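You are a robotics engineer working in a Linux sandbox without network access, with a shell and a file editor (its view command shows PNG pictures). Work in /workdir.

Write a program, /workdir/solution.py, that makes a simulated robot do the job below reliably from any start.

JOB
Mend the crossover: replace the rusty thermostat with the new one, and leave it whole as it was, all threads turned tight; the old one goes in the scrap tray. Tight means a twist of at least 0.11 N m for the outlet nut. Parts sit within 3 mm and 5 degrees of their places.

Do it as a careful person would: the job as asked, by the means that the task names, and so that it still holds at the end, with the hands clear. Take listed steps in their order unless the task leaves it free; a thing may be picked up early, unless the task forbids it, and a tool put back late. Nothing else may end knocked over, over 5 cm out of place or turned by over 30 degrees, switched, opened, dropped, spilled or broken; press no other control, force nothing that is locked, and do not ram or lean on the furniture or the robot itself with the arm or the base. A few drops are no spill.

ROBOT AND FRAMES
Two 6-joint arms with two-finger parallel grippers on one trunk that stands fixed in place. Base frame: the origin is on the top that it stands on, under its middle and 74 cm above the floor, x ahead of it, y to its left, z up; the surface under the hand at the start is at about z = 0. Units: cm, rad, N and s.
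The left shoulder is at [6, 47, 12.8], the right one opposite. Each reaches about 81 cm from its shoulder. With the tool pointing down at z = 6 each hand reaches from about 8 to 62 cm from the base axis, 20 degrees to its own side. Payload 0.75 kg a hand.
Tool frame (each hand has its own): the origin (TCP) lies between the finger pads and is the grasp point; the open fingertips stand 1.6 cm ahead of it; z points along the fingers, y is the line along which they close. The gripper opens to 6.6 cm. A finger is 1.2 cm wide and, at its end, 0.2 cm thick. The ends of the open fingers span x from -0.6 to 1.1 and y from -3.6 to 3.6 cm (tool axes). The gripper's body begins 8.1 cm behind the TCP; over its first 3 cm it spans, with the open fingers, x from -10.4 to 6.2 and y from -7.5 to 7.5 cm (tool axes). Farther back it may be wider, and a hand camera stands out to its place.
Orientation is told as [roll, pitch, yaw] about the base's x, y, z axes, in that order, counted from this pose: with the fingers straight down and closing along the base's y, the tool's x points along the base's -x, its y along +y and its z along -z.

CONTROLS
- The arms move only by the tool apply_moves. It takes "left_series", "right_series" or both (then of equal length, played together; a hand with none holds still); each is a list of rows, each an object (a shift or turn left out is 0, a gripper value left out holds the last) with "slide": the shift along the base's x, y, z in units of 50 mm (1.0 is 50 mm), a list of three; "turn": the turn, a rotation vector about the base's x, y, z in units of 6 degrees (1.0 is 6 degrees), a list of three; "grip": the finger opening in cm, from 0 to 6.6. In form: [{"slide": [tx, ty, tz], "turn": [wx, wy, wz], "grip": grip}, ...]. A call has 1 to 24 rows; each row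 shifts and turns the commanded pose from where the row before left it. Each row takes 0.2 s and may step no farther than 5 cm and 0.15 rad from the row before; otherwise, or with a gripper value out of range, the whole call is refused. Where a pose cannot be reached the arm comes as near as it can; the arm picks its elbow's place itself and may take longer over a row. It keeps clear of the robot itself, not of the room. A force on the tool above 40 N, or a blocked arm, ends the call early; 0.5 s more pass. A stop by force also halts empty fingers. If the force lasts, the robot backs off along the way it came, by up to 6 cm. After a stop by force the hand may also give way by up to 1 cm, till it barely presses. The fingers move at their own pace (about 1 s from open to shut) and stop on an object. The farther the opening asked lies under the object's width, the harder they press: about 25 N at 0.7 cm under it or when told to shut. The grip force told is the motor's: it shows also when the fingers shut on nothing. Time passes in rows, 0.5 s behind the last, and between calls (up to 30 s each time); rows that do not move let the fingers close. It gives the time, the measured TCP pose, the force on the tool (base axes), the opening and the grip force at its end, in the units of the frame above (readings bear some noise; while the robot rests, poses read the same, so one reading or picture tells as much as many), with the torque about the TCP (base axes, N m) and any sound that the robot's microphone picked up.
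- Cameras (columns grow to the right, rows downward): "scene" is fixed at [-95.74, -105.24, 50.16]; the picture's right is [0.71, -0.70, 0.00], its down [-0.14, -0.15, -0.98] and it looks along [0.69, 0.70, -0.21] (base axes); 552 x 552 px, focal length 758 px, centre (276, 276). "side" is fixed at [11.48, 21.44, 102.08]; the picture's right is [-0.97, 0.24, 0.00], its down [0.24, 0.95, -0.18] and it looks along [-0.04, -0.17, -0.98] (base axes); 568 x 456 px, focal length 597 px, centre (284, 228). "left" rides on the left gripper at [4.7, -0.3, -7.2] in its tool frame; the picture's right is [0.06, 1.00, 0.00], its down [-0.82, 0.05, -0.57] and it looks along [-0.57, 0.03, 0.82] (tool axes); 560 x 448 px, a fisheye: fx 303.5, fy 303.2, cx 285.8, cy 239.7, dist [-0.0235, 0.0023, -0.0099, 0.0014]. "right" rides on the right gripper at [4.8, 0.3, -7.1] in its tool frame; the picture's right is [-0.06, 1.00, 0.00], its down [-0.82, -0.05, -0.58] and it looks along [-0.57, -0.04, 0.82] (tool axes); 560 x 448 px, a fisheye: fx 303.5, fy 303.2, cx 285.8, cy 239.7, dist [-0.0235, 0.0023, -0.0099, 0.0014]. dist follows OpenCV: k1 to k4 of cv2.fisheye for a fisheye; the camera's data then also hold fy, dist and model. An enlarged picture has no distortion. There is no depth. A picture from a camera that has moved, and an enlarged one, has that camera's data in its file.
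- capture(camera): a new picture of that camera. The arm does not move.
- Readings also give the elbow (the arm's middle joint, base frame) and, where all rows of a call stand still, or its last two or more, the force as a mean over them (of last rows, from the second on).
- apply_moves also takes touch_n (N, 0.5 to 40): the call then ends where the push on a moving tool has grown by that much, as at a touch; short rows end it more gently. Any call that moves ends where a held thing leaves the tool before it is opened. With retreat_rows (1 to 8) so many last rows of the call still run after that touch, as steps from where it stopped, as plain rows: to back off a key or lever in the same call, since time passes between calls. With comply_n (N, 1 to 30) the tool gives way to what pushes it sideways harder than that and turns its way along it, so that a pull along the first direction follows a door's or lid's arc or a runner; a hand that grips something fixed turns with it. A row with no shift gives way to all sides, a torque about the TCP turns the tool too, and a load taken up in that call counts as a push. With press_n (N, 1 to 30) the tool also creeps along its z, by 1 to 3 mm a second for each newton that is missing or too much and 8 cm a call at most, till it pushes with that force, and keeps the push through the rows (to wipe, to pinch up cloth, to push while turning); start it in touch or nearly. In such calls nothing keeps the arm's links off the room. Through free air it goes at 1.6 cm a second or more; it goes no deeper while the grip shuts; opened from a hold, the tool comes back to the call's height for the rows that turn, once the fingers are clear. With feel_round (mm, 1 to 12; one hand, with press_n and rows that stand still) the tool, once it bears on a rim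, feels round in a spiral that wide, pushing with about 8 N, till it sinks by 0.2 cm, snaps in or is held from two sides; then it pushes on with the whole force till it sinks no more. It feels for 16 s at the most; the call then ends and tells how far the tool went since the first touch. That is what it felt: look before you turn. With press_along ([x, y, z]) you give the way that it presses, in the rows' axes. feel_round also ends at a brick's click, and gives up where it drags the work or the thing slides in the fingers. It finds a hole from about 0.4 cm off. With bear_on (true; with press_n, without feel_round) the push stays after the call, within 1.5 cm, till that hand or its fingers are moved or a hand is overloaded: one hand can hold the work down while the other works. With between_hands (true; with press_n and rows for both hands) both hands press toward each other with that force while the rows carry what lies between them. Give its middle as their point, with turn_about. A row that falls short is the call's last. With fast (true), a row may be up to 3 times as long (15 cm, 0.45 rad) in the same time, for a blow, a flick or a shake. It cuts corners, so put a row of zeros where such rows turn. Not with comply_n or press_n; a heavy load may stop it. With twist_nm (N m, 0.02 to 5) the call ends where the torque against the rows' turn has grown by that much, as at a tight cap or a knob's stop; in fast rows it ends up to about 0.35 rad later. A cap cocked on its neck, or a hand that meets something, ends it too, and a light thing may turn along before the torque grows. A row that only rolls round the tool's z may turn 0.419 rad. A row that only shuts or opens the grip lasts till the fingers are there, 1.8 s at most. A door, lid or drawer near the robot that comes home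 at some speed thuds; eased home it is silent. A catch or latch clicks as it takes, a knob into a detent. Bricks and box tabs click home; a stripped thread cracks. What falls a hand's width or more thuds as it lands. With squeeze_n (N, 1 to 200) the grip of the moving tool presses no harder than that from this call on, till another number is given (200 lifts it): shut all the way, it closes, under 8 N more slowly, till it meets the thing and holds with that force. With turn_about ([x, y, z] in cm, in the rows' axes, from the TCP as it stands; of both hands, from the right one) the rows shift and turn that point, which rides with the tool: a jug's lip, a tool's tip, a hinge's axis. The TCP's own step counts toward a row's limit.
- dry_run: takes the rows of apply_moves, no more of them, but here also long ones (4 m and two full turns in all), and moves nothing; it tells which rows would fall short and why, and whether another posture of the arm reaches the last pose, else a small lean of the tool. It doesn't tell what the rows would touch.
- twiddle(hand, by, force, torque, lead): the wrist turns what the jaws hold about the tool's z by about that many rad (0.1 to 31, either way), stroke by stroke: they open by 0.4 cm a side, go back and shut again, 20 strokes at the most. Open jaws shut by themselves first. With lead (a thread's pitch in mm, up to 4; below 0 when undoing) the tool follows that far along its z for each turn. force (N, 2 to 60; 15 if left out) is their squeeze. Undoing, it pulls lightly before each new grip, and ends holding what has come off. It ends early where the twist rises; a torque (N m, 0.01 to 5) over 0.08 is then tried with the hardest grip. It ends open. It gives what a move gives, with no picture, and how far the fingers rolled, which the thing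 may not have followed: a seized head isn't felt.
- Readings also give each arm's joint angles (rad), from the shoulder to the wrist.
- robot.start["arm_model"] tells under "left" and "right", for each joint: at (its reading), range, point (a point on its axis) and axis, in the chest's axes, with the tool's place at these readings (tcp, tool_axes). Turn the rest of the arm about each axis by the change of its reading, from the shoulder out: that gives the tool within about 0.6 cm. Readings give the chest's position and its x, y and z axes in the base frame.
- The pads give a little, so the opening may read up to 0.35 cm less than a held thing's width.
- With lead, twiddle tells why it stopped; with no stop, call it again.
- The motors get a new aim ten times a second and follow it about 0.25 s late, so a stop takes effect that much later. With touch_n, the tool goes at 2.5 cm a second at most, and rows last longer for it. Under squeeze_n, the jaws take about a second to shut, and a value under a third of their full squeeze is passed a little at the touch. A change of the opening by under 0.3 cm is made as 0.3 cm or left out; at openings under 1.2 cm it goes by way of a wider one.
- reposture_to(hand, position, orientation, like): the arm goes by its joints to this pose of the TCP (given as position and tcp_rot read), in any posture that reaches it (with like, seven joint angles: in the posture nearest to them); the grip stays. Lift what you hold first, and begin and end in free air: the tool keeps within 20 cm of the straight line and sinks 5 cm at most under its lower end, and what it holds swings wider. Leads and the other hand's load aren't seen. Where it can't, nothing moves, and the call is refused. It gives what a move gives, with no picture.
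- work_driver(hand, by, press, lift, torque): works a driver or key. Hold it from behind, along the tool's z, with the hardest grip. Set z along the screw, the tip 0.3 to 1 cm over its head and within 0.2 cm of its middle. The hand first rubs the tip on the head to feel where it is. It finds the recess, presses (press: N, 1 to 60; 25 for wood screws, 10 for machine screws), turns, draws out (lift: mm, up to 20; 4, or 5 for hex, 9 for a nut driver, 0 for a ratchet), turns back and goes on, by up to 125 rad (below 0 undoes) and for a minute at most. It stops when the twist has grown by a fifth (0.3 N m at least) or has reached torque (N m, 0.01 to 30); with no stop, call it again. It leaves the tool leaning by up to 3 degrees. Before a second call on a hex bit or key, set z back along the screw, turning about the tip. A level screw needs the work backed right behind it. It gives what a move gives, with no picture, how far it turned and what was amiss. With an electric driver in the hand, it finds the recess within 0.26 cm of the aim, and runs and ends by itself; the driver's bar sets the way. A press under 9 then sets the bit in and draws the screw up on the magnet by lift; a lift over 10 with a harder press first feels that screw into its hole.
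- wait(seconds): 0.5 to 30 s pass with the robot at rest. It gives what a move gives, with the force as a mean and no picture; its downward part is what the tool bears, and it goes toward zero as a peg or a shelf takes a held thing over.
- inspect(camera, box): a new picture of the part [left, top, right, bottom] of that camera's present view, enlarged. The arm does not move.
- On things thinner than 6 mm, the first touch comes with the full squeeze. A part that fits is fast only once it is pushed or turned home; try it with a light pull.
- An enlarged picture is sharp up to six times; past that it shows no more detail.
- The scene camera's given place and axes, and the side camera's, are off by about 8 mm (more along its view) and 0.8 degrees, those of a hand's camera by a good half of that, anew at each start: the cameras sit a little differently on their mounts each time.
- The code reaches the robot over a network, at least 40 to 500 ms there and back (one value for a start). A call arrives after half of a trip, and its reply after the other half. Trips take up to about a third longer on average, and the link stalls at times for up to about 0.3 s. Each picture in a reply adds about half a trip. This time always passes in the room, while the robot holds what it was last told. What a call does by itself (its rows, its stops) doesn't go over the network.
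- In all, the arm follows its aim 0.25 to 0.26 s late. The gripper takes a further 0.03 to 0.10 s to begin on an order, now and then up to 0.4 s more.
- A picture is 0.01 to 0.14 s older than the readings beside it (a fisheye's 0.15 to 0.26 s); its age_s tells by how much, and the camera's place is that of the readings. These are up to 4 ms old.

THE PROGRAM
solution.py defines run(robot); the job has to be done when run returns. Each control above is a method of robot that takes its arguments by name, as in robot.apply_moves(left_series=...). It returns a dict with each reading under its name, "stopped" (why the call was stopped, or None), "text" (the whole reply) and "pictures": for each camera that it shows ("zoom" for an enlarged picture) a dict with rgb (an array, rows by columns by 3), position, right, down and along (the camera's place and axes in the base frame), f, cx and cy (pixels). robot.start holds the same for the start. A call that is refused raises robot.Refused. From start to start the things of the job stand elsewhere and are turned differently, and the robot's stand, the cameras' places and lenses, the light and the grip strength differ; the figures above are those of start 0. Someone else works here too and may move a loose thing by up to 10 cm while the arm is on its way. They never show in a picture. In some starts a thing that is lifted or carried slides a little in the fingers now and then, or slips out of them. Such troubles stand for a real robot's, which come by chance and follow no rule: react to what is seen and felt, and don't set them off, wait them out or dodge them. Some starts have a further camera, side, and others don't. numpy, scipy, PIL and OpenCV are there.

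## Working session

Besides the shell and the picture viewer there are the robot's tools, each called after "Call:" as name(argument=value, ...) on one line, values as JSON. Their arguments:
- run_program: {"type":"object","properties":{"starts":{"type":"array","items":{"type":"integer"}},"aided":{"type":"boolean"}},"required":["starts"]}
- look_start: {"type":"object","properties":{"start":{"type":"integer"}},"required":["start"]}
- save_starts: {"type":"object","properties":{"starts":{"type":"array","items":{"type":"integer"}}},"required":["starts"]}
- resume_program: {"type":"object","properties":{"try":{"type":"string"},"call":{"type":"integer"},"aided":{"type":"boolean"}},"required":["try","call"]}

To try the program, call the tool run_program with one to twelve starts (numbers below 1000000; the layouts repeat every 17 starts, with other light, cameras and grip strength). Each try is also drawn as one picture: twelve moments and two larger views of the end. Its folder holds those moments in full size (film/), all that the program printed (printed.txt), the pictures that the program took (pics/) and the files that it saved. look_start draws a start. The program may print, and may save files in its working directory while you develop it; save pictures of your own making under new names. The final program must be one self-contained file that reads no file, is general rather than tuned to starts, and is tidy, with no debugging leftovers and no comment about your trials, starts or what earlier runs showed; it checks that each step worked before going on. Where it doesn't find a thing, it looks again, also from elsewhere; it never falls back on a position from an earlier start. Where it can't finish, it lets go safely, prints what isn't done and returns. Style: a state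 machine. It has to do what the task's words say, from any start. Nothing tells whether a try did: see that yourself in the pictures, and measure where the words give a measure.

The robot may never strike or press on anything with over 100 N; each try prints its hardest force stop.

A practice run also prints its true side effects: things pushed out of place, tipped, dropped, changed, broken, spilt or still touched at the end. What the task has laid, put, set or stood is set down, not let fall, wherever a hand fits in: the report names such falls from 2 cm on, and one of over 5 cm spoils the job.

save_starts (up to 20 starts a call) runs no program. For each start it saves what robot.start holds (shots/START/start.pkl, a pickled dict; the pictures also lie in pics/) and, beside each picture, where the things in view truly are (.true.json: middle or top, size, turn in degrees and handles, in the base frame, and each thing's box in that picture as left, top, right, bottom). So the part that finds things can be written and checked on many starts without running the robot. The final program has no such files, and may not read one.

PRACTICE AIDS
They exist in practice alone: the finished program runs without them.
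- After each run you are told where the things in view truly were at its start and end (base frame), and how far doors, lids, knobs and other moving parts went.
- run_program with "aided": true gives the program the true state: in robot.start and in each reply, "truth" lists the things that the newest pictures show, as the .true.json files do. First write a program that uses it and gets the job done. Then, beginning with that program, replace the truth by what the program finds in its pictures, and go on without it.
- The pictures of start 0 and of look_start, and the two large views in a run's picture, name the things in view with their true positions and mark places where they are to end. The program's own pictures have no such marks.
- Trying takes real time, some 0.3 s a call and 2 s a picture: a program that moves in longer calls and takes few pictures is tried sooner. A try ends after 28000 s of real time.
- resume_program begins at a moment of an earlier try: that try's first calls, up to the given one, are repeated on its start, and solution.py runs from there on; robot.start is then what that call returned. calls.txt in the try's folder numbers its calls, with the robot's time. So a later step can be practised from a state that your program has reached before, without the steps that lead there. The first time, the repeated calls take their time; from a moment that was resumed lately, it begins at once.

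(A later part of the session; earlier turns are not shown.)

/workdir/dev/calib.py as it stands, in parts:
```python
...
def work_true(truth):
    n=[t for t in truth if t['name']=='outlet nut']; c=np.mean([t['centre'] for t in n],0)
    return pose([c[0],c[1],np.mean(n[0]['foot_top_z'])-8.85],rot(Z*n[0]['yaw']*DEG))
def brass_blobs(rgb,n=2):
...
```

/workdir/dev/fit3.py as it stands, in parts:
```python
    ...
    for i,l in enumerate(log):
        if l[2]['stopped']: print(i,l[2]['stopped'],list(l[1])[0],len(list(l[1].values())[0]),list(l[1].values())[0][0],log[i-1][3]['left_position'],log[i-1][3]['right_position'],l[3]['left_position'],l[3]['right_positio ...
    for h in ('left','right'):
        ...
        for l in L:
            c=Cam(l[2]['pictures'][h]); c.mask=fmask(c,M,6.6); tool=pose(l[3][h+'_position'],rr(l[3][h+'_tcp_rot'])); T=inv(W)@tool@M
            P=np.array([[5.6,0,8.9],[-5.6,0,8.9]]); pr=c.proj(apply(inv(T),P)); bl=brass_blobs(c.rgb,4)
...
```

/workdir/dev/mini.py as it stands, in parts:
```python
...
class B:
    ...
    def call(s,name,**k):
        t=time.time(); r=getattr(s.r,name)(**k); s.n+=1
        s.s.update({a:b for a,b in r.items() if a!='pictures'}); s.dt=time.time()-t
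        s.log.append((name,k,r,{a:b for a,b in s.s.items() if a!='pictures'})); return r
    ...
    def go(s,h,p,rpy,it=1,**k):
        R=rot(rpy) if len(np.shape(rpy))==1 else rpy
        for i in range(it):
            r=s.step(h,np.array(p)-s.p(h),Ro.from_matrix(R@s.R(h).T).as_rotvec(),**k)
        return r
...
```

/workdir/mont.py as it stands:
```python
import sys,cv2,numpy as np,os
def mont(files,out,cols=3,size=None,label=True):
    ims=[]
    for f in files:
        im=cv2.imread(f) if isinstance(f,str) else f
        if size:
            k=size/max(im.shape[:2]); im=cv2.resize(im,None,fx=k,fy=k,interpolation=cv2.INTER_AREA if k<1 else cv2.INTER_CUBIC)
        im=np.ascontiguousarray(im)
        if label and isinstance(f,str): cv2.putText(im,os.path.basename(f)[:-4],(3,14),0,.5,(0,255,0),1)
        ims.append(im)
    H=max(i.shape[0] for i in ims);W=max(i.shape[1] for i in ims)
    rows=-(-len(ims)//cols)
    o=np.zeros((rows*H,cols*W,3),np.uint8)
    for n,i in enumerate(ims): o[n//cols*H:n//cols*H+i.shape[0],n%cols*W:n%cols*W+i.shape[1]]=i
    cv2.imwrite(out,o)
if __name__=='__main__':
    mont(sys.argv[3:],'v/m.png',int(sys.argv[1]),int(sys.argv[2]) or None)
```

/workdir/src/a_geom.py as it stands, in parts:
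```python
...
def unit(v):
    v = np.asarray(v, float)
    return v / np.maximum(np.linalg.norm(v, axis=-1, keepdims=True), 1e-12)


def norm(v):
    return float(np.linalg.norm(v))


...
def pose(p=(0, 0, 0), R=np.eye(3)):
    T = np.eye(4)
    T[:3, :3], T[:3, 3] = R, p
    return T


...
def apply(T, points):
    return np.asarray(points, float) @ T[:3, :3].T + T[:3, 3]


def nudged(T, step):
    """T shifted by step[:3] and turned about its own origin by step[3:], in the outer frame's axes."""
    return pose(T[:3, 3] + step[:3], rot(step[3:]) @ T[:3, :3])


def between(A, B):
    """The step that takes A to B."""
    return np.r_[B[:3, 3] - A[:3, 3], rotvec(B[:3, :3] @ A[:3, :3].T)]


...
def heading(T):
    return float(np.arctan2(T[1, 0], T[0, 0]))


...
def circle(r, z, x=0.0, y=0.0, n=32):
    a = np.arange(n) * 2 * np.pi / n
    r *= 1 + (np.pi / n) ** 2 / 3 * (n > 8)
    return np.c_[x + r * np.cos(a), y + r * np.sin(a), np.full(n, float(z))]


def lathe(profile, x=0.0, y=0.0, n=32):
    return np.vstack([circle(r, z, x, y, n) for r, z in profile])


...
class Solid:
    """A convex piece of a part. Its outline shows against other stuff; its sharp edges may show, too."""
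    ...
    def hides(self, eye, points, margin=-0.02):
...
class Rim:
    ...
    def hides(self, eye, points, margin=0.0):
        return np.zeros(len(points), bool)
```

View /workdir/v/m.png

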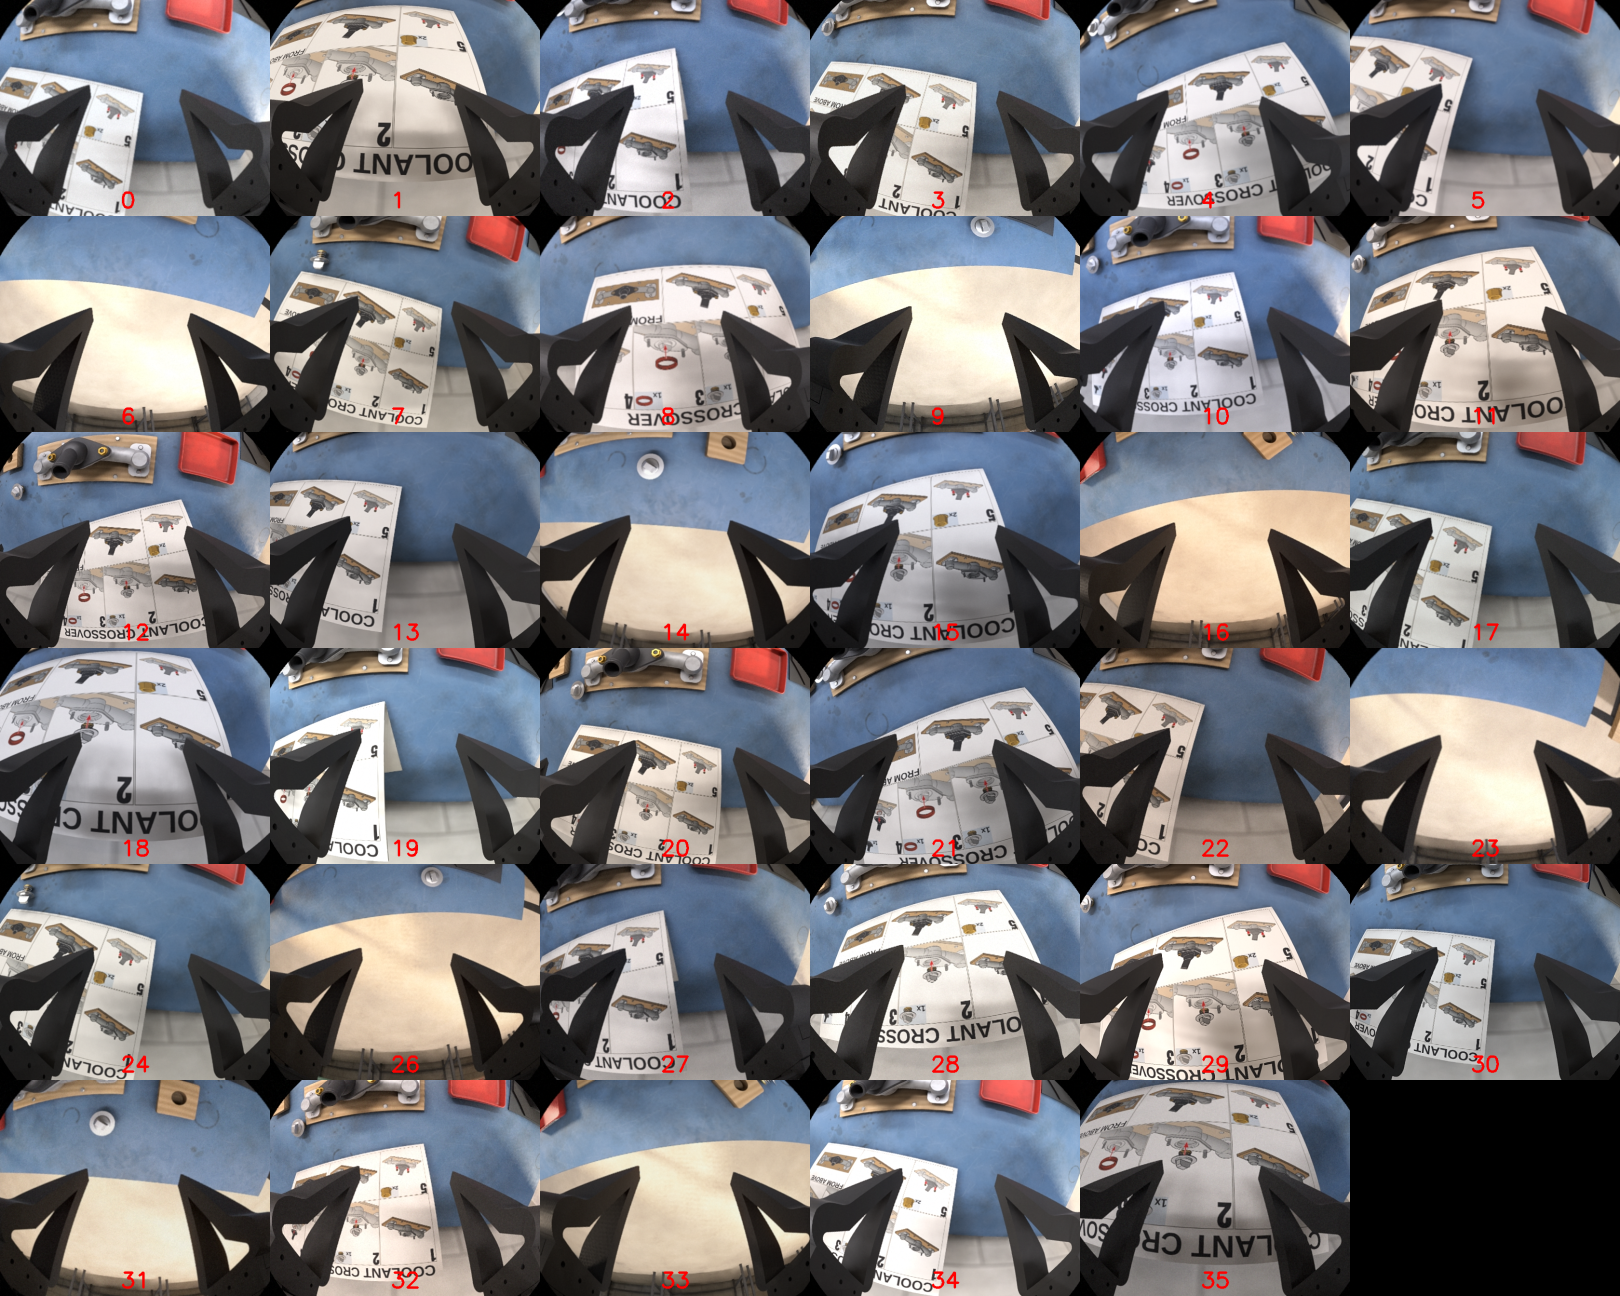

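```bash
cd /workdir; cat > src/c_vision.py <<'E'


# ---------------------------------------------------------------- pictures

def ramp(value, zero, one):
    return np.clip((value - zero) / (one - zero), 0, 1)


class View:
    """One picture: its lens, and how much each pixel looks like each kind of stuff."""

    def __init__(self, picture):
        self.rgb = np.asarray(picture["rgb"], np.float32)
        self.size = np.array(self.rgb.shape[1::-1])
        self.focal = np.array([picture["f"], picture.get("fy", picture["f"])], float)
        self.centre = np.array([picture["cx"], picture["cy"]]) - 0.5
        self.dist = picture.get("dist") if picture.get("model") == "fisheye" else None
        axes = np.c_[picture["right"], picture["down"], picture["along"]]
        self.told = pose(picture["position"], Rotation.from_matrix(axes).as_matrix())
        self.sharp = cv2.GaussianBlur(self.rgb, (0, 0), 0.8)
        self.stuff = self.classify(cv2.GaussianBlur(self.rgb, (0, 0), 1.0))
        self.blurred = {}

    @staticmethod
    def classify(rgb):
        r, g, b = np.log(rgb + 8).transpose(2, 0, 1)
        bright = rgb.max(2)
        grey = ramp(np.abs(r - b), 0.34, 0.17)
        return {None: np.zeros_like(r),
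                "bench": ramp(b - r, 0.15, 0.32),
                "wood": ramp(r - b, 0.08, 0.26) * ramp(g - b, 0.75, 0.55) * ramp(r - g, 0.5, 0.35),
                "brass": ramp(g - b, 0.35, 0.7) * ramp(r - g, 0.62, 0.47),
                "red": ramp(r - g, 0.3, 0.55) * ramp((r - g) - (g - b), 0.1, 0.3),
                "rust": ramp(r - b, 0.2, 0.4) * ramp((r - g) - (g - b), 0.4, 0.2),
                "black": ramp(bright, 135, 85) * ramp(np.abs(r - b), 0.45, 0.28),
                "metal": ramp(bright, 60, 110) * grey}

    def bent(self, angle):
        return 1 + sum(k * angle ** (2 * i + 2) for i, k in enumerate(self.dist))

    def project(self, points):
        """Pixels of points given in the camera's frame."""
        if self.dist is None:
            return points[:, :2] / np.maximum(points[:, 2:], 1e-3) * self.focal + self.centre
        aside = np.linalg.norm(points[:, :2], axis=1) + 1e-9
        angle = np.arctan2(aside, points[:, 2])
        return points[:, :2] * (angle * self.bent(np.minimum(angle, 1.1)) / aside)[:, None] * self.focal + self.centre

    def rays(self, pixels):
        flat = (np.atleast_2d(pixels) - self.centre) / self.focal
        if self.dist is None:
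            return unit(np.c_[flat, np.ones(len(flat))])
        angle = radius = np.linalg.norm(flat, axis=1) + 1e-9
        for _ in range(6):
            angle = radius / self.bent(np.minimum(angle, 1.1))
        return np.c_[flat * (np.sin(angle) / radius)[:, None], np.cos(angle)]

    def holds(self, pixels, border=5):
        inside = ((pixels > border) & (pixels < self.size - 1 - border)).all(1)
        if self.dist is not None:
            inside &= np.linalg.norm((pixels - self.centre) / self.focal, axis=1) < 0.99
        return inside

    def layers(self, stuff, scale):
        """Colour and likeness to the stuff, blurred over scale pixels."""
        if (stuff, scale) not in self.blurred:
            stack = np.dstack([self.sharp, self.stuff[stuff]]).astype(np.float32)
            self.blurred[stuff, scale] = cv2.GaussianBlur(stack, (0, 0), 0.7 * scale) if scale > 1 else stack
        return self.blurred[stuff, scale]

    def read(self, stuff, scale, pixels):
        pixels = pixels.astype(np.float32)
        return cv2.remap(self.layers(stuff, scale), pixels[..., 0], pixels[..., 1], cv2.INTER_LINEAR,
                         borderMode=cv2.BORDER_REPLICATE)


# ---------------------------------------------------------------- fitting shapes to pictures

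def hidden(blockers, points):
    """Which points of the camera's frame lie behind blockers: (shape, pose in that frame, margin)."""
    covered = np.zeros(len(points), bool)
    for shape, T, margin in blockers:
        back = inv(T)
        local = apply(back, points)
        for solid in shape:
            covered |= solid.hides(back[:3, 3], local, margin)
    return covered


class Marks:
    """Points along the edges that a picture should show, with their normals and how they move with the unknowns."""

    def __init__(self, sight, x, count):
        self.view = view = sight.view
        T = sight.place(x)
        runs, stuffs = [], []
        for index, (shape, at) in enumerate(sight.parts):
            eye = inv(T @ at)[:3, 3]
            for solid in shape:
                if solid.shown:
                    ends, outward, outline = solid.edges(eye)
                    runs.append(np.c_[apply(at, solid.points[ends[:, 0]]), apply(at, solid.points[ends[:, 1]]),
                                      outward @ at[:3, :3].T, np.full(len(ends), index)])
                    stuffs += [solid.stuff if edge else None for edge in outline]
        runs = np.vstack(runs)
        length = view.focal[0] * np.linalg.norm(unit(apply(T, runs[:, :3])) - unit(apply(T, runs[:, 3:6])), axis=1)
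        total = np.cumsum(length)
        along = np.arange(1.0, total[-1], max(2.0, total[-1] / (3 * count)))
        i = np.searchsorted(total, along)
        tangent = runs[i, 3:6] - runs[i, :3]
        points = runs[i, 3:6] - tangent * ((total[i] - along) / length[i])[:, None]
        seen = apply(T, points)
        keep = np.nonzero(view.holds(view.project(seen)) & (seen[:, 2] > 1))[0]
        own = [(shape, T @ at, -0.02) for shape, at in sight.parts]
        keep = keep[~hidden(own + list(sight.blockers), seen[keep])]
        self.length = len(keep) * total[-1] / max(len(along), 1)
        if len(keep) > count:
            keep = keep[np.linspace(0, len(keep) - 1, count).astype(int)]
        i, points, tangent = i[keep], points[keep], tangent[keep]
        self.part = runs[i, 9].astype(int)
        self.pixels = view.project(seen[keep])
        self.tangent = unit(view.project(apply(T, points + 0.01 * unit(tangent))) - self.pixels)
        self.normal = self.tangent[:, ::-1] * [-1, 1]
        outward = view.project(apply(T, points + 0.01 * unit(runs[i, 6:9]))) - self.pixels
        self.normal *= np.where((self.normal * outward).sum(1) < 0, -1, 1)[:, None]
        self.motion = np.stack([view.project(apply(sight.place(x + 1e-3 * e), points)) - self.pixels
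                                for e in np.eye(len(x))], 2) / 1e-3
        self.across = np.einsum("nd,ndk->nk", self.normal, self.motion)
        names = [stuffs[k] for k in i]
        self.groups = {name: np.array([n == name for n in names]) for name in dict.fromkeys(names)}

    def likeness(self, steps, scale):
        """For each trial step of the unknowns, summed over the marks: how well the picture bears them out."""
        total = np.zeros(len(steps))
        for stuff, group in self.groups.items():
            at = self.pixels[group] + np.einsum("ndk,mk->mnd", self.motion[group], steps, optimize=True)
            out = self.normal[group] * (scale + 0.5)
            change = self.view.read(stuff, scale, at - out) - self.view.read(stuff, scale, at + out)
            contrast = np.abs(change[..., :3]).sum(2)
            total += (contrast / (contrast + 60) + change[..., 3]).sum(1)
        return total

    def edges(self, reach):
        """How far along its normal each mark finds its edge, and how clear that edge is (0 to 1)."""
        offsets = np.arange(-reach - 2, reach + 2.1, 0.5)
        found, clear = np.zeros((2, len(self.pixels)))
        for stuff, group in self.groups.items():
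            line = self.pixels[group, None] + self.normal[group, None] * offsets[:, None]
            profile = sum(self.view.read(stuff, 1, line + aside * self.tangent[group, None]) for aside in (-1.5, 0, 1.5)) / 3
            slope = np.linalg.norm(profile[:, 4:, :3] - profile[:, :-4, :3], axis=2) / 2
            before, here, after = slope[:, 1:-3], slope[:, 2:-2], slope[:, 3:-1]
            leaves = np.clip(0.3 + profile[:, :-8, 3] - profile[:, 8:, 3], 0.1, 1)
            worth = (here > before) * (here >= after) * np.sqrt(np.maximum(here - 2.5, 0)) * leaves
            worth = worth * np.exp(-2 * (offsets[4:-4] / reach) ** 2)
            best = np.arange(len(worth)), worth.argmax(1)
            curve = np.minimum(before[best] - 2 * here[best] + after[best], -1e-6)
            found[group] = offsets[4:-4][best[1]] + np.clip(0.25 * (before[best] - after[best]) / curve, -0.5, 0.5)
            clear[group] = (worth[best] > 0) * ramp(here[best], 2.5, 8)
        return found, clear


class Sight:
    """Parts, each (shape, pose), riding on a frame that place(x) sets before the camera of a view."""

    def __init__(self, view, parts, place, blockers=()):
        self.view, self.parts, self.place, self.blockers = view, parts, place, blockers


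class Fit:
    """Finds the unknowns x, each expected to be about 0 +- 1, for which the sights match their pictures."""

    def __init__(self, sights, unknowns, seed=0):
        self.sights, self.x = sights, np.zeros(unknowns)
        self.random = np.random.default_rng(seed)
        self.spread, self.match, self.likeness, self.length = np.eye(unknowns), 0.0, 0.0, 0.0

    def marks(self, count):
        every = [Marks(sight, self.x, max(count // len(self.sights), 40)) for sight in self.sights]
        return [marks for marks in every if len(marks.pixels)]

    def seek(self, trials=500):
        """A random search that narrows down on ever sharper pictures."""
        root = 1.3 * np.eye(len(self.x))
        for _ in range(8):
            every = self.marks(160)
            if not every:
                break
            across = np.vstack([marks.across for marks in every])
            blur = np.sqrt(((across @ root) ** 2).sum(1).mean())
            if blur < 1.5:
                break
            scale = int(2 ** np.clip(np.round(np.log2(blur / 4)), 0, 3))
            steps = self.random.standard_normal((trials, len(self.x))) @ root.T
            steps[0] = 0
            worth = sum(marks.likeness(steps, scale) for marks in every) / len(across)
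            elite = steps[np.argsort(0.004 * ((self.x + steps) ** 2).sum(1) - worth)[:trials // 25]]
            self.x = self.x + elite[0]
            scatter = elite - elite.mean(0)
            root = np.linalg.cholesky(0.7 * scatter.T @ scatter / len(elite) + 0.06 * root @ root.T)
        return self

    def polish(self, reaches=(6, 4, 2.5, 2), count=500):
        """Robust least squares on the distances to the nearest edges."""
        for reach in reaches:
            every = self.marks(count)
            if not every:
                return self
            across = np.vstack([marks.across for marks in every])
            found, clear = np.hstack([marks.edges(reach) for marks in every])
            step = np.zeros(len(self.x))
            for tolerance in np.maximum(reach * np.array([0.5, 0.35, 0.25, 0.25]), 0.7):
                weight = clear / (1 + ((found - across @ step) / tolerance) ** 2) ** 2
                sureness = across.T @ (across * weight[:, None]) + np.eye(len(step))
                step = np.linalg.solve(sureness, across.T @ (weight * found) - self.x)
            self.x = self.x + step
        self.spread = np.linalg.inv(sureness)
        self.hits = clear * ramp(np.abs(found - across @ step), 1.6, 0.8)
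        self.part = np.concatenate([marks.part for marks in every])
        self.match = float(self.hits.mean())
        self.likeness = float(sum(marks.likeness(step[None], 2)[0] for marks in every) / len(found))
        self.length = sum(marks.length for marks in every)
        return self
E
cat > src/b_parts.py <<'E'


# ---------------------------------------------------------------- the parts
# The work frame lies on the bench under the bore: x runs through the studs, y the way the spout leans.

STUD_X, FACE_Z, SEAT_Z = 5.6, 7.0, 8.3
HERE = np.eye(4)


def flange(bottom, top):
    return np.vstack([lathe([(r, bottom), (r, top - 0.08), (r - 0.08, top)], x, 0, n)
                      for r, x, n in ((3.49, 0, 48), (1.19, STUD_X, 24), (1.19, -STUD_X, 24))])


def crossover_shape():
    def bolt(x, y, z):
        return Solid(lathe([(0.48, z), (0.48, z + 0.25), (0.39, z + 0.32)], x, y, 16), "metal")

    shape = [Solid(box((-16, 16), (-5, 6.97), (0, 1.0)), "wood"),
             Solid(lathe([(2.72, 1), (2.72, 5.9)]), "metal"), Solid(flange(5.8, FACE_Z), "metal")]
    for side in (-1, 1):
        foot = [lathe([(1.39, 1), (1.39, 2.06)], side * x, y, 24) for x in (11.46, 13.38) for y in (-1.2, 3.98)]
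        section = circle(1.55, 0, n=24)[:, [2, 0, 1]]
        shape += [Solid(np.vstack(foot), "metal"),
                  Solid(lathe([(2.09, 2), (2.09, 4.5), (1.5, 5.35)], side * 12.41, 1.4), "metal"),
                  Solid(np.vstack([section + [0, 0.12, 3.74], section + [side * 12.41, 1.4, 3.91]]), "metal", shown=False),
                  bolt(side * 6.91, -3.86, 1.02), bolt(side * 6.91, 5.82, 1.02),
                  bolt(side * 12.42, -1.52, 2.06), bolt(side * 12.42, 4.47, 2.06)]
    return shape


SPOUT = pose((0, 0.04, 3.085), rot(-X * 0.619))
CROSSOVER = crossover_shape()
OUTLET = [Solid(flange(0, 1.28), "black"),
          Solid(lathe([(2.45, 1.2), (2.45, 3.19), (2.28, 3.7), (1.9, 4.25)]), "black"),
          Solid(apply(SPOUT, lathe([(1.64, 0), (1.64, 5.66)])), "black"),
          Solid(apply(SPOUT, lathe([(1.71, 5.13), (1.71, 5.33)])), "black")]
NUT = [Solid(lathe([(0.845, 0), (0.845, 0.13)]), "brass"),
       Solid(lathe([(0.765, 0.08), (0.765, 1.1)], n=6), "brass", creases=True), Rim(circle(0.395, 1.1), "brass")]


def finger_shape(side):
    def section(z, grown=0.0):
        up = (TIP_Z - z) / 5.225
        return box((TIP_X - 0.5 - 1.87 * up - grown, TIP_X + 0.5 + 1.01 * up + grown),
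                   side * np.array([0.527 * up - 0.008 - grown, 0.165 + 2.396 * up + grown]), [z])

    return [Solid(np.vstack([section(TIP_Z), section(-2.6)]), "black"),
            Solid(np.vstack([section(-2.4, 0.05), section(-4.6, 0.6), section(-4.6, 0.6) - 3.5 * Z]), "black", shown=False)]


TIP_X, TIP_Z = 0.35, 1.6
FINGERS = {side: finger_shape(side) for side in (-1, 1)}
E
cat > dev/core.py <<'E'
import os
os.environ.setdefault('OMP_NUM_THREADS','1'); os.environ.setdefault('OPENBLAS_NUM_THREADS','1')
import glob,sys,pickle,time,json
sys.path.insert(0,'/workdir')
from mont import mont
for _f in sorted(glob.glob('/workdir/src/[a-z]_*.py')): exec(compile(open(_f).read(),_f,'exec'))
np.set_printoptions(precision=3,suppress=True,linewidth=200)
def overlay(fit,k=1,n=700,crop=None):
    out={}
    for m in fit.marks(n*len(fit.sights)):
        if id(m.view) not in out: out[id(m.view)]=cv2.resize(m.view.rgb[:,:,::-1].astype(np.uint8),None,fx=k,fy=k,interpolation=cv2.INTER_CUBIC)
        im=out[id(m.view)]; d,c=m.edges(2)
        for p,g in zip(m.pixels,(np.abs(d)<1.2)&(c>.3)): cv2.circle(im,tuple(np.round(((p+.5)*k-.5)*8).astype(int)),5,(0,255,0) if g else (255,0,255),-1,cv2.LINE_AA,3)
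    return list(out.values())
def toolpose(s,h): return pose(s[h+'_position'],Rotation.from_euler('xyz',s[h+'_tcp_rot']).as_matrix()@np.diag([-1.,1,-1]))
def work_true(truth):
    n=[t for t in truth if t['name']=='outlet nut']; c=np.mean([t['centre'] for t in n],0)
    return pose([c[0],c[1],np.mean(n[0]['foot_top_z'])-8.85],rot(Z*n[0]['yaw']*DEG))
E
cat > dev/t2.py <<'E'
from core import *
S=np.array([.35,.35,.35,.006,.006,.006]); out=[]; bad=[]
for d in sorted(glob.glob('/workdir/runs/005_*')):
    log=pickle.load(open(d+'/log.pkl','rb')); W=work_true(log[0][2]['truth'])
    for h in ('left','right'):
        L=[l for l in log if l[0]=='capture' and l[1]['camera']==h]
        for sel in ((0,),(2,),(4,),(0,4),(0,1,2,3,4)):
            t=time.time(); sights=[]
            for i in sel:
                v=View(L[i][2]['pictures'][h]); g=L[i][3][h+'_grip_width']
                if sel==(0,): Tn=inv(toolpose(L[i][3],h))@v.told
                sights.append(Sight(v,[(FINGERS[s],pose((0,s*g/2,0))) for s in (-1,1)],lambda x:inv(nudged(Tn,S*x))))
            f=Fit(sights,6).seek().polish(); M=nudged(Tn,S*f.x)
            if h=='left' or len(sel)>2: print(d[-7:],h,sel,f.x*S*[1,1,1,57,57,57],'tip',apply(inv(M),[[TIP_X,0,TIP_Z]])[0],'%.2f %.2f %.2fs'%(f.match,f.likeness,time.time()-t))
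        ms=[]; t=time.time()
        for l in L[7:]:
            v=View(l[2]['pictures'][h]); tool=toolpose(l[3],h); T0=inv(W)@tool; S2=np.array([.7,.7,.7,.04,.04,.06])
            f=Fit([Sight(v,[(CROSSOVER,HERE),(OUTLET,pose((0,0,7))),(NUT,pose((5.6,0,8.28))),(NUT,pose((-5.6,0,8.28)))],lambda x:inv(nudged(T0,S2*x)@M),[(FINGERS[s],inv(M)@pose((0,s*3.3,0)),.1) for s in (-1,1)])],6).seek().polish()
            ms.append(f.match); i=[k for k,a in enumerate(log) if a is l][0]
            if f.match>.6: out.append(dict(key=(d[-7:],h),tool=tool,q=np.array(l[3][h+'_joint angles']),qp=np.array(log[i-2][3][h+'_joint angles']),W=W,true=nudged(T0,S2*f.x),model=log[0][2]['arm_model'][h],F=np.r_[l[3][h+'_contact_force'],l[3][h+'_ft_torque']]))
            else: bad+=overlay(f)
        print(np.round(ms,2),(time.time()-t)/len(ms))
pickle.dump(out,open('t2.pkl','wb'))
if bad: mont(bad[:6],'/workdir/v/m.png',3)
E
cd dev; python3 t2.py
```

```text
start14 left (0,) [-0.339 -0.283  0.283 -0.559  0.203  0.269] tip [ 0.168 -1.53   9.307] 1.00 1.72 0.05s
start14 left (2,) [-0.336 -0.293  0.289 -0.618  0.173  0.203] tip [ 0.165 -1.53   9.303] 1.00 1.72 0.07s
start14 left (4,) [-0.36  -0.292  0.357 -0.606  0.162  0.154] tip [ 0.164 -1.512  9.233] 1.00 1.70 0.04s
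start14 left (0, 4) [-0.336 -0.276  0.288 -0.538  0.175  0.29 ] tip [ 0.165 -1.529  9.302] 1.00 1.71 0.10s
start14 left (0, 1, 2, 3, 4) [-0.335 -0.283  0.288 -0.572  0.168  0.256] tip [ 0.164 -1.53   9.304] 1.00 1.71 0.26s
[0.84 0.84 0.86 0.84 0.86 0.82 0.85 0.83 0.87 0.88 0.86 0.85 0.87 0.87 0.88 0.86] 0.13412581384181976
start14 right (0, 1, 2, 3, 4) [ 0.052  0.116  0.658  0.41  -0.339  0.412] tip [-0.091 -1.089  9.202] 1.00 1.73 0.18s
[0.89 0.85 0.83 0.82 0.84 0.84 0.84 0.84 0.85 0.87 0.87 0.86 0.88 0.87 0.87 0.87] 0.1287359595298767
start15 left (0,) [ 0.06  -0.066  0.352 -0.074 -0.3    0.039] tip [ 0.019 -1.261  9.43 ] 0.98 1.41 0.05s
start15 left (2,) [ 0.046 -0.068  0.353 -0.055 -0.209 -0.062] tip [ 0.016 -1.256  9.424] 0.98 1.45 0.05s
start15 left (4,) [ 0.047 -0.065  0.386 -0.013 -0.295 -0.12 ] tip [ 0.016 -1.251  9.395] 1.00 1.48 0.04s
start15 left (0, 4) [ 0.062 -0.024  0.357  0.113 -0.321  0.162] tip [ 0.015 -1.26   9.425] 0.99 1.44 0.08s
start15 left (0, 1, 2, 3, 4) [ 0.058 -0.035  0.356  0.068 -0.288  0.108] tip [ 0.015 -1.259  9.425] 0.99 1.44 0.17s
[0.83 0.8  0.85 0.87 0.87 0.88 0.89 0.88 0.87 0.87 0.85 0.83 0.85 0.84 0.86 0.84] 0.12989751994609833
start15 right (0, 1, 2, 3, 4) [-0.168  0.212 -0.066  0.22   0.081  0.08 ] tip [-0.242 -1.623  9.657] 0.99 1.58 0.17s
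[0.85 0.82 0.86 0.85 0.88 0.83 0.81 0.81 0.87 0.82 0.86 0.87 0.84 0.87 0.87 0.87] 0.13048860430717468
_start2 left (0,) [ 0.022 -0.382 -0.205 -0.471 -0.025 -0.189] tip [ 0.241 -1.51   9.892] 0.98 1.52 0.05s
_start2 left (2,) [ 0.026 -0.381 -0.212 -0.46  -0.034 -0.208] tip [ 0.24  -1.512  9.9  ] 1.00 1.56 0.05s
_start2 left (4,) [-0.035 -0.337 -0.065 -0.358 -0.008  0.005] tip [ 0.233 -1.474  9.742] 1.00 1.54 0.04s
_start2 left (0, 4) [ 0.019 -0.385 -0.202 -0.497 -0.018 -0.197] tip [ 0.239 -1.509  9.888] 0.99 1.53 0.08s
_start2 left (0, 1, 2, 3, 4) [ 0.022 -0.385 -0.207 -0.491 -0.025 -0.21 ] tip [ 0.24  -1.511  9.893] 0.99 1.54 0.19s
[0.81 0.77 0.84 0.83 0.83 0.86 0.85 0.86 0.87 0.85 0.81 0.79 0.83 0.84 0.84 0.83] 0.13288354873657227
_start2 right (0, 1, 2, 3, 4) [-0.1    0.125 -0.352 -0.075 -0.277  0.171] tip [-0.242 -1.792  9.928] 1.00 1.58 0.18s
[0.87 0.85 0.87 0.87 0.87 0.87 0.85 0.85 0.89 0.87 0.86 0.87 0.83 0.89 0.89 0.88] 0.14293161034584045
```

```bash
cd /workdir/dev; cat > t3.py <<'E'
from core import *
from scipy.optimize import least_squares
good=pickle.load(open('t2.pkl','rb'))
IDX=[0,1,3,4,5,6]
def fk(m,q):
    T=pose([0,0,12.8]); ax=[];pt=[]
    for j in IDX:
        a=unit(m['axis'][j]); c=np.array(m['point'][j]); ax.append(T[:3,:3]@a); pt.append(apply(T,c)); R=rot(a*(q[j]-m['at'][j])); T=T@pose(c-R@c,R)
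    u,_,v=np.linalg.svd(np.array(m['tool_axes']).T)
    return T@pose(m['tcp'],u@v),np.array(ax),np.array(pt)
if __name__=='__main__':
  for n,key in enumerate(sorted({v['key'] for v in good})):
    V=[v for v in good if v['key']==key]; print(key); D=[]
    for v in V:
        q=v['q'].copy()
        for it in range(4):
            T,ax,pt=fk(v['model'],q); J=np.r_[np.cross(ax,T[:3,3]-pt).T,ax.T]; q[IDX]+=np.linalg.solve(J,between(T,v['true']))
        com=apply(T,[-1,0,-12]); tq=(np.cross(com-pt,-Z)*ax).sum(1)
        J[:3]/=100; D.append((q-v['q'])[IDX]/DEG)
        if n in(0,3,5): print('  dq',D[-1].round(2),'lever',tq[[1,3,4]].round(1),'dir',np.sign(v['q']-v['qp'])[IDX].astype(int),'tau',(J.T@v['F']).round(2))
    print(np.mean(D,0),np.std(D,0))
E
python3 t3.py
```

```text
('_start2', 'left')
  dq [ 36.17  20.07 -31.    10.14  14.66 125.98] lever [48.5  0.4 -1.1] dir [ 1  1 -1 -1 -1 -1] tau [3.34 1.53 2.95 1.51 2.08 0.02]
  dq [ 36.63  18.64 -29.08  -3.47  18.93 125.02] lever [47.9  1.4 -1.1] dir [-1  1 -1  1 -1  1] tau [ 4.01  1.82  3.1   1.85  2.2  -0.07]
  dq [ 28.57  -8.31  12.57   6.6   -3.06 119.12] lever [44.3  0.5 -1. ] dir [ 1  1 -1 -1  1  1] tau [ 3.63  2.06  4.8   1.46  2.78 -0.09]
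  dq [  35.99 -772.23 1511.2   -12.45 -742.97  131.5 ] lever [25.8  0.2 -0.4] dir [ 1  1 -1  1  1  1] tau [ 0.23  2.54  6.75 -0.11  2.64 -0.01]
  dq [ 6123.32  -469.12   624.95 -2361.21 -3466.28  3593.23] lever [ 0.7  3.  -1.9] dir [ 0  1 -1  1  1  1] tau [-0.27 -0.13  0.99 -0.4  -0.05  0.15]
  dq [ 30.12 -43.42  54.61 -32.63 -62.05 139.43] lever [29.2 -4.6  2.3] dir [-1 -1  1  1 -1  1] tau [-7.92  2.23 -4.78  0.1  -5.12  0.17]
  dq [  29.62 -399.3   784.57  -10.85 -407.02  112.13] lever [40.1 -0.1  1. ] dir [ 1  1 -1 -1  1  1] tau [ 2.01 -0.26  2.26  0.77  1.72 -0.01]
  dq [-1419.77  -133.71  1999.28   129.01  -122.45 -1086.85] lever [24.2 -1.  -7. ] dir [ 1  1 -1 -1  1  1] tau [ 0.02 -0.3   0.19 -0.13  0.21  0.14]
  dq [ 47.89  -5.8    7.77 -21.82 -18.65 136.94] lever [41.9 -0.   1.4] dir [-1 -1  1  1 -1  1] tau [-5.25 -1.57 -4.11 -2.14 -2.3  -0.01]
  dq [ 41.    -6.8    9.37 -27.81  -7.8  127.23] lever [42.2  1.   1.6] dir [ 1  1 -1  1 -1  1] tau [4.69 2.31 4.92 2.3  2.92 0.01]
  dq [ 34.22  -3.06   4.08   5.53  -8.21 123.8 ] lever [44.5 -1.1 -0.6] dir [ 1  1  1 -1  1  1] tau [-1.5   0.07 -1.05 -0.73 -1.12 -0.06]
  dq [ 34.44   7.74 -12.54  -3.77 -10.87 122.9 ] lever [47.7 -0.9  0.5] dir [ 1 -1 -1  1  1  1] tau [ 0.22  3.    2.19 -0.16  0.34  0.02]
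  dq [   30.9   -402.35   780.21 -1818.79  -402.35  1906.36] lever [39.3  5.6  2.5] dir [ 1  1 -1  1  1  1] tau [ 0.51 -0.82  0.87  0.45  1.1   0.21]
  dq [-407.56   12.22   61.47 -304.17 -538.54  251.81] lever [ 7.  -6.3  2. ] dir [-1 -1  1  1 -1  1] tau [-5.57 -0.38 -5.66  2.15  4.68  0.23]
  dq [ 30.1    6.66 -11.31 -15.16   9.28 115.73] lever [47.6  0.4 -0.1] dir [ 1 -1  1 -1 -1  1] tau [-3.76 -2.6  -4.4  -1.71 -3.1  -0.13]
  dq [ 39.72  15.22 -23.64 -27.93   8.75 124.98] lever [48.1  1.   1. ] dir [-1 -1  1  1 -1  1] tau [-4.   -1.57 -3.23 -1.89 -2.38 -0.08]
[ 296.96  -135.223  358.906 -280.55  -358.665  385.581] [1546.817  232.693  604.38   695.383  834.664  987.445]
('_start2', 'right')
[  25.497  161.568 -321.198   -6.435  160.76   -60.889] [   3.392  602.955 1207.344    3.946  602.211    3.672]
('start14', 'left')
[ 24.891  29.009 -45.614 -14.666  21.252 -49.354] [ 5.36   9.698 17.694 51.825 13.893 54.408]
('start14', 'right')
  dq [ 32.84 -22.58  38.09  17.4  -26.97 120.49] lever [42.3 -1.3 -0.6] dir [ 1  1 -1 -1  1 -1] tau [ 5.29  2.48  6.02  1.48  3.41 -0.04]
  dq [ 23.94  -3.53   4.77   7.93  -1.66 108.33] lever [48.5  0.  -0.9] dir [ 1 -1  1  1 -1 -1] tau [-5.16 -0.92 -4.99 -1.85 -4.1   0.03]
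  dq [ 19.96  18.45 -43.76 -56.59  54.08  42.94] lever [42.1 -0.5  0. ] dir [ 1  1 -1 -1  1  1] tau [ 1.94 -0.26 -0.98  0.36 -0.16 -0.09]
  dq [   -3.59   244.22  -517.71  -432.52 -1120.8   1424.01] lever [60.7 -7.4  1.2] dir [ 0  1 -1  0  1  0] tau [ 2.63 -0.96 -0.97 -0.03  1.72 -0.28]
  dq [ 20.61 -18.68  34.23   8.82 -11.59 107.23] lever [48.1  0.2 -1.2] dir [ 0 -1  1  1 -1  1] tau [ 1.84  0.69  2.12  0.5   1.57 -0.01]
  dq [ 25.99 -17.69  29.14  -8.37  -8.56 107.16] lever [45.2  0.9 -0.7] dir [-1 -1  1  1 -1  1] tau [-5.01 -1.68 -7.   -2.31 -4.76 -0.04]
  dq [  26.42 -394.92  783.2   -10.77 -386.42  108.77] lever [24.   0.4 -0.8] dir [ 0  1 -1  1  1  1] tau [1.46 1.78 5.65 0.94 2.25 0.03]
  dq [   26.47 -2206.38  4391.64   138.98 -1471.29 -1122.93] lever [24.1  1.3  5.4] dir [ 0  1 -1  0  1  1] tau [-0.23 -0.17 -0.32  0.08  0.05  0.08]
  dq [-50.51  -1.9   67.81   1.3  -59.83  27.31] lever [ 7.4 -1.3 -1. ] dir [-1 -1  1 -1  1  1] tau [-2.   -2.63 -8.36 -2.77 -4.   -0.06]
  dq [  411.69  -781.35  2134.92   405.07   333.37 -1331.91] lever [5.9 0.4 1.6] dir [ 1  1 -1 -1  1  1] tau [ 0.11 -0.54 -1.26  0.04  0.39  0.01]
  dq [  -470.65   6694.43 -13301.09   1261.81   6535.91   2328.17] lever [-43.6   0.3  -6.7] dir [-1  1 -1  1 -1  1] tau [-0.16 -2.17 -0.76  0.04 -0.74 -0.04]
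  dq [  29.9  -707.69 1402.3  -281.7  -652.64 -160.38] lever [40.5 -1.2 -1.2] dir [-1 -1  1  1 -1  1] tau [ 0.37  0.91 -0.1  -0.19 -0.03  0.09]
  dq [  30.35 -387.28  769.13  -18.54 -379.67  111.94] lever [35.7 -1.9 -0.2] dir [ 1 -1  1 -1 -1  1] tau [ 1.4  -0.38  1.53  0.48  1.03 -0.05]
  dq [  18.28 -323.79  639.05  -26.41 -316.19   71.8 ] lever [-10.6   1.5  -0.6] dir [ 1  1  1 -1 -1  1] tau [ 0.18 -2.07  1.27  0.3  -1.91 -0.03]
  dq [  29.57 -387.25  767.53  -14.06 -380.2   108.9 ] lever [40.1 -0.1 -0.5] dir [ 1  0  1 -1 -1  1] tau [-1.14 -0.15 -1.07 -0.48 -0.55 -0.13]
  dq [  28.28 -703.43 1395.09 -217.69 -674.38 -101.08] lever [34.5 -0.6 -3.4] dir [ 1  1 -1  0  1  1] tau [ 1.29 -0.81 -0.65  0.16  0.89 -0.04]
[ 12.471  62.538 -87.852  48.416  89.572 121.923] [ 158.004 1800.156 3597.162  358.551 1723.876  805.235]
('start15', 'left')
[ -61.87  -248.316  493.357  119.852 -223.928  372.644] [ 350.48   464.373  933.584  473.086  411.182 1033.733]
('start15', 'right')
  dq [ 28.69  -5.96   9.91  -5.97 -16.58 -55.98] lever [50.1  0.7  0.5] dir [ 1  1 -1 -1  1 -1] tau [4.18 1.85 3.97 1.84 3.42 0.01]
  dq [ 15.67  10.11 -14.49   0.02  -1.43 -69.47] lever [44.6 -0.6  0.8] dir [ 1 -1  1  1 -1  1] tau [-1.72 -0.58 -3.16 -0.83 -2.09 -0.04]
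  dq [ 24.71  -3.08   4.59   5.49 -11.12 -59.12] lever [48.7 -0.3  1.9] dir [ 1  1 -1 -1  1  1] tau [ 2.77  2.01  4.3   1.21  2.74 -0.05]
  dq [ 30.28 -11.05  20.32  -6.58 -15.23 -56.29] lever [48.9  0.3  0.4] dir [-1  1 -1  1  1  1] tau [3.67 1.54 3.33 1.46 2.3  0.03]
  dq [ 30.79  19.4  -34.95 -13.61  14.44 -59.84] lever [51.4  0.1 -0.6] dir [-1 -1  1  1 -1  1] tau [-4.58 -1.28 -1.3  -1.15 -3.1  -0.08]
  dq [ 20.25  17.28 -26.18   2.7   16.46 -62.75] lever [48.3 -1.6  0.6] dir [ 1 -1  1 -1 -1  1] tau [-2.38 -0.6  -2.82 -0.68 -2.11 -0.02]
  dq [ 27.19   3.43  -6.53  -2.96   8.77 -57.26] lever [50.  -1.   0.1] dir [ 1  1 -1  1  1  1] tau [3.85 2.17 3.8  1.13 2.48 0.02]
  dq [ 24.13   5.59  -8.94  -2.27   6.12 -60.64] lever [48.2 -0.4  0.4] dir [ 1 -1  1 -1 -1  1] tau [-3.52 -0.56 -3.47 -1.26 -2.68 -0.07]
  dq [ 20.84  22.84 -34.78  -2.39  10.94 -64.04] lever [49.3 -0.   0.7] dir [-1 -1  1 -1  1  1] tau [-2.43 -0.11 -2.51 -1.01 -2.82 -0.04]
  dq [ 26.81  -1.3    1.51  -1.34  -2.85 -58.16] lever [49.5  0.5  0.8] dir [ 1  1 -1 -1  1  1] tau [ 3.72  1.9   4.19  1.45  2.81 -0.02]
  dq [ 23.03  20.61 -31.89  -1.68  20.94 -59.13] lever [49.  -0.8 -0.1] dir [-1 -1  1  1 -1  1] tau [-2.54 -1.05 -2.79 -0.72 -2.13 -0.04]
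  dq [ 22.81  25.21 -40.09   3.27  20.38 -59.49] lever [50.4 -0.5  0.6] dir [-1 -1  1 -1 -1  1] tau [ 0.26  3.05  1.46 -0.11 -0.46 -0.03]
  dq [ 21.11  11.23 -17.89  -2.57   9.85 -63.31] lever [47.4  0.2  0. ] dir [1 1 1 1 1 1] tau [ 1.84  0.59  2.11  0.55  1.45 -0.05]
  dq [ 25.89   6.31 -10.8    1.94   0.98 -58.64] lever [49.8  0.8  0.8] dir [ 1  1 -1 -1  1  1] tau [ 4.1   2.03  3.67  1.54  2.65 -0.07]
  dq [ 25.06   7.84 -13.08   5.98  -2.16 -59.95] lever [50.4  1.   1.4] dir [-1 -1  1 -1 -1  1] tau [-3.76 -0.85 -3.79 -1.27 -3.04  0.02]
  dq [ 27.67  19.42 -32.83   1.8   23.15 -52.9 ] lever [51.6 -0.7 -0.4] dir [-1  0 -1  1 -1  1] tau [ 0.65  2.43  1.62  0.1   0.47 -0.03]
[ 24.683   9.242 -14.757  -1.135   5.166 -59.81 ] [ 3.882 10.632 17.337  4.779 12.297  3.702]
```

```bash
cd /workdir/dev; sed -i "s/between(T,v\['true'\])/between(T,v['W']@v['true'])/; s/if n in(0,3,5)/if n in(3,5)/; s/,'tau',(J.T@v\['F'\]).round(2))/)/; s/D\[-1\].round(2)/D[-1].round(1)/" t3.py; python3 t3.py
```

```text
('_start2', 'left')
[-0.197 -0.566  0.447  1.149 -0.95   1.4  ] [0.058 0.218 0.492 0.115 0.306 0.096]
('_start2', 'right')
[-0.713  1.79  -2.994 -2.505  5.155  1.605] [0.234 1.286 2.249 0.171 1.286 0.518]
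('start14', 'left')
[-0.924 -0.568  0.291  1.233  0.258 -6.101] [0.336 0.646 0.844 0.532 0.566 0.384]
('start14', 'right')
  dq [ 0.5  2.4 -3.7 -3.4  3.5 -0.3] lever [50.6  0.9 -0.8] dir [ 1  1 -1 -1  1 -1]
  dq [ 0.2  1.8 -3.8 -3.3  3.3 -0.4] lever [51.5  0.8  0.3] dir [ 1 -1  1  1 -1 -1]
  dq [  0.6   8.1 -14.3  -3.7   8.8  -1.5] lever [54.3  1.   0.4] dir [ 1  1 -1 -1  1  1]
  dq [ 0.6  2.7 -4.8 -3.3  3.4 -0.6] lever [54.1  1.   0.6] dir [ 0  1 -1  0  1  0]
  dq [ 0.6  2.4 -4.1 -3.3  3.1 -0.4] lever [54.1  1.   0.6] dir [ 0 -1  1  1 -1  1]
  dq [ 0.7  2.  -3.6 -3.4  2.9 -0.7] lever [54.2  0.4  1.1] dir [-1 -1  1  1 -1  1]
  dq [ 0.6  2.6 -4.  -3.2  3.2  0. ] lever [54.9  0.2  1. ] dir [ 0  1 -1  1  1  1]
  dq [ 0.6 -1.9  2.9 -3.3 -1.  -0.4] lever [54.8  0.2  1.2] dir [ 0  1 -1  0  1  1]
  dq [ 0.7  3.6 -6.3 -3.2  3.8 -0.6] lever [52.   0.8 -0.5] dir [-1 -1  1 -1  1  1]
  dq [ 0.6  2.2 -3.8 -3.2  2.8 -0.1] lever [51.5  0.8 -0.4] dir [ 1  1 -1 -1  1  1]
  dq [ 0.6  1.1 -3.3 -3.5  2.  -0.8] lever [52.4 -0.1  0.6] dir [-1  1 -1  1 -1  1]
  dq [ 0.7  0.2  1.1 -3.3  0.4 -0.3] lever [52.7 -0.2  0.3] dir [-1 -1  1  1 -1  1]
  dq [ 0.6  0.7 -0.1 -3.2  1.2 -0. ] lever [52.1 -0.1  0.3] dir [ 1 -1  1 -1 -1  1]
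  dq [ 0.6  2.  -3.5 -3.1  2.6  0.1] lever [52.5 -0.   0.2] dir [ 1  1  1 -1 -1  1]
  dq [ 0.6  2.3 -4.  -3.   2.9  0.1] lever [52.6  0.1  0.2] dir [ 1  0  1 -1 -1  1]
  dq [ 0.7 -1.3  2.7 -3.4 -0.9 -0.4] lever [52.2  0.2  0.3] dir [ 1  1 -1  0  1  1]
[ 0.595  1.932 -3.297 -3.3    2.628 -0.4  ] [0.12  2.136 3.861 0.165 2.162 0.398]
('start15', 'left')
[-0.009 -0.81   1.141  0.4   -0.951 -0.149] [0.181 0.984 1.699 0.453 0.805 0.528]
('start15', 'right')
  dq [ 0.9 -1.9  3.5 -0.2 -4.3  3.3] lever [50.5  0.7 -0.4] dir [ 1  1 -1 -1  1 -1]
  dq [ 1.8  1.3 -1.5 -1.  -1.7  2.8] lever [40.2  0.6  0.8] dir [ 1 -1  1  1 -1  1]
  dq [ 1.4 -1.2  2.4 -0.5 -3.6  2.5] lever [48.7  1.5  1.1] dir [ 1  1 -1 -1  1  1]
  dq [ 1.3 -0.5  1.5 -0.8 -3.6  2.5] lever [52.3  0.4 -0. ] dir [-1  1 -1  1  1  1]
  dq [ 1.8  0.9 -0.9 -1.2 -2.7  2.3] lever [48.8 -0.4 -0.4] dir [-1 -1  1  1 -1  1]
  dq [ 1.4  0.8 -1.2 -0.9 -1.7  2.6] lever [42.  -0.1  1.8] dir [ 1 -1  1 -1 -1  1]
  dq [ 1.2 -2.1  3.4 -1.2 -4.8  1.9] lever [49.1 -0.4  0.9] dir [ 1  1 -1  1  1  1]
  dq [ 1.3  0.9 -0.8 -0.5 -2.7  2.3] lever [46.4  0.2  0.6] dir [ 1 -1  1 -1 -1  1]
  dq [ 1.8  0.   0.3 -0.8 -3.1  2.9] lever [39.5  0.6  0.3] dir [-1 -1  1 -1  1  1]
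  dq [ 1.2 -0.8  1.5 -0.7 -3.4  2.3] lever [48.9  0.9 -0. ] dir [ 1  1 -1 -1  1  1]
  dq [ 2.   0.7 -0.2 -1.4 -3.1  2.7] lever [42.1 -0.5  0.7] dir [-1 -1  1  1 -1  1]
  dq [ 1.6 -0.4  0.9 -0.4 -3.3  2.2] lever [41.2  0.3  0.8] dir [-1 -1  1 -1 -1  1]
  dq [ 1.2 -0.6  0.7 -1.  -3.4  2.1] lever [42.1  0.1 -0.1] dir [1 1 1 1 1 1]
  dq [ 1.5 -1.   2.  -0.4 -3.7  2.4] lever [46.4  1.1 -0.3] dir [ 1  1 -1 -1  1  1]
  dq [ 1.4 -0.2  0.4 -0.9 -2.9  2.5] lever [45.4  1.7 -0.2] dir [-1 -1  1 -1 -1  1]
  dq [ 1.6 -0.5  1.2 -1.7 -3.5  2.3] lever [46.  -0.7  0.5] dir [-1  0 -1  1 -1  1]
[ 1.466 -0.287  0.844 -0.847 -3.221  2.481] [0.271 0.979 1.486 0.39  0.772 0.337]
```

```bash
cd /workdir; cat > solution.py <<'E'
import sys; sys.path.insert(0,'/workdir/dev')
import mini
from t3 import *
def run(robot):
    b=mini.B(robot); W=work_true(robot.start['truth']); h='right' if heading(W)<0 else 'left'
    for k,s in (('left',1),('right',-1)): b.go(k,[24,s*33,28],[0,0,0],v=2)
    S=np.array([.35,.35,.35,.006,.006,.006])
    v=View(b.call('capture',camera=h)['pictures'][h]); Tn=inv(toolpose(b.s,h))@v.told
    f=Fit([Sight(v,[(FINGERS[s],pose((0,s*3.3,0))) for s in (-1,1)],lambda x:inv(nudged(Tn,S*x)))],6).seek().polish(); M=nudged(Tn,S*f.x)
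    b.go(h,W[:3,3]+[-1,0,19.5],[0,0,0],v=2); m=robot.start['arm_model'][h]
    def fix():
        v=View(b.call('capture',camera=h)['pictures'][h]); T0=inv(W)@toolpose(b.s,h); S2=np.array([.7,.7,.7,.04,.04,.06])
        f=Fit([Sight(v,[(CROSSOVER,HERE),(OUTLET,pose((0,0,7))),(NUT,pose((5.6,0,8.28))),(NUT,pose((-5.6,0,8.28)))],lambda x:inv(nudged(T0,S2*x)@M),[(FINGERS[s],inv(M)@pose((0,s*3.3,0)),.1) for s in (-1,1)])],6).seek().polish()
        return W@nudged(T0,S2*f.x)
    qc=np.array(b.s[h+'_joint angles']); out=[]
    for n,j in enumerate(IDX):
        st=(.25 if n<2 else .45)*DEG
        for d in [-4,8]+[-1]*8+[1]*8+[-4]:
            q2=qc.copy(); q2[j]+=d*st; e=between(fk(m,qc)[0],fk(m,q2)[0]); qc=q2
            b.step(h,e[:3],e[3:])
            if d!=-4: out.append((n,qc.copy(),np.array(b.s[h+'_joint angles']),fix()))
    pickle.dump((m,out),open('loops.pkl','wb'))
E
cat > dev/t4.py <<'E'
from t3 import *
for d in sorted(glob.glob('/workdir/runs/006*')):
    m,out=pickle.load(open(d+'/loops.pkl','rb')); print(d)
    for n,j in enumerate(IDX):
        o=[a for a in out if a[0]==n]; T,ax,pt=fk(m,o[0][2]); J=np.r_[np.cross(ax,T[:3,3]-pt).T,ax.T]; w=np.array([1,1,1,15,15,15.])
        e=np.array([between(fk(m,a[2])[0],a[3]) for a in o]); e-=e[0]; c=J[:,n]*w; h=(e*w)@c/(c@c)
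        print(n,'enc-cmd',np.round([(a[2][j]-a[1][j]-o[0][2][j]+o[0][1][j])/DEG*100 for a in o]).astype(int)); print('  true-enc',np.round(h/DEG*100).astype(int),'rest %.3f'%((e*w-h[:,None]*c).std(0).max()))
E
```

```text
(no output)
```

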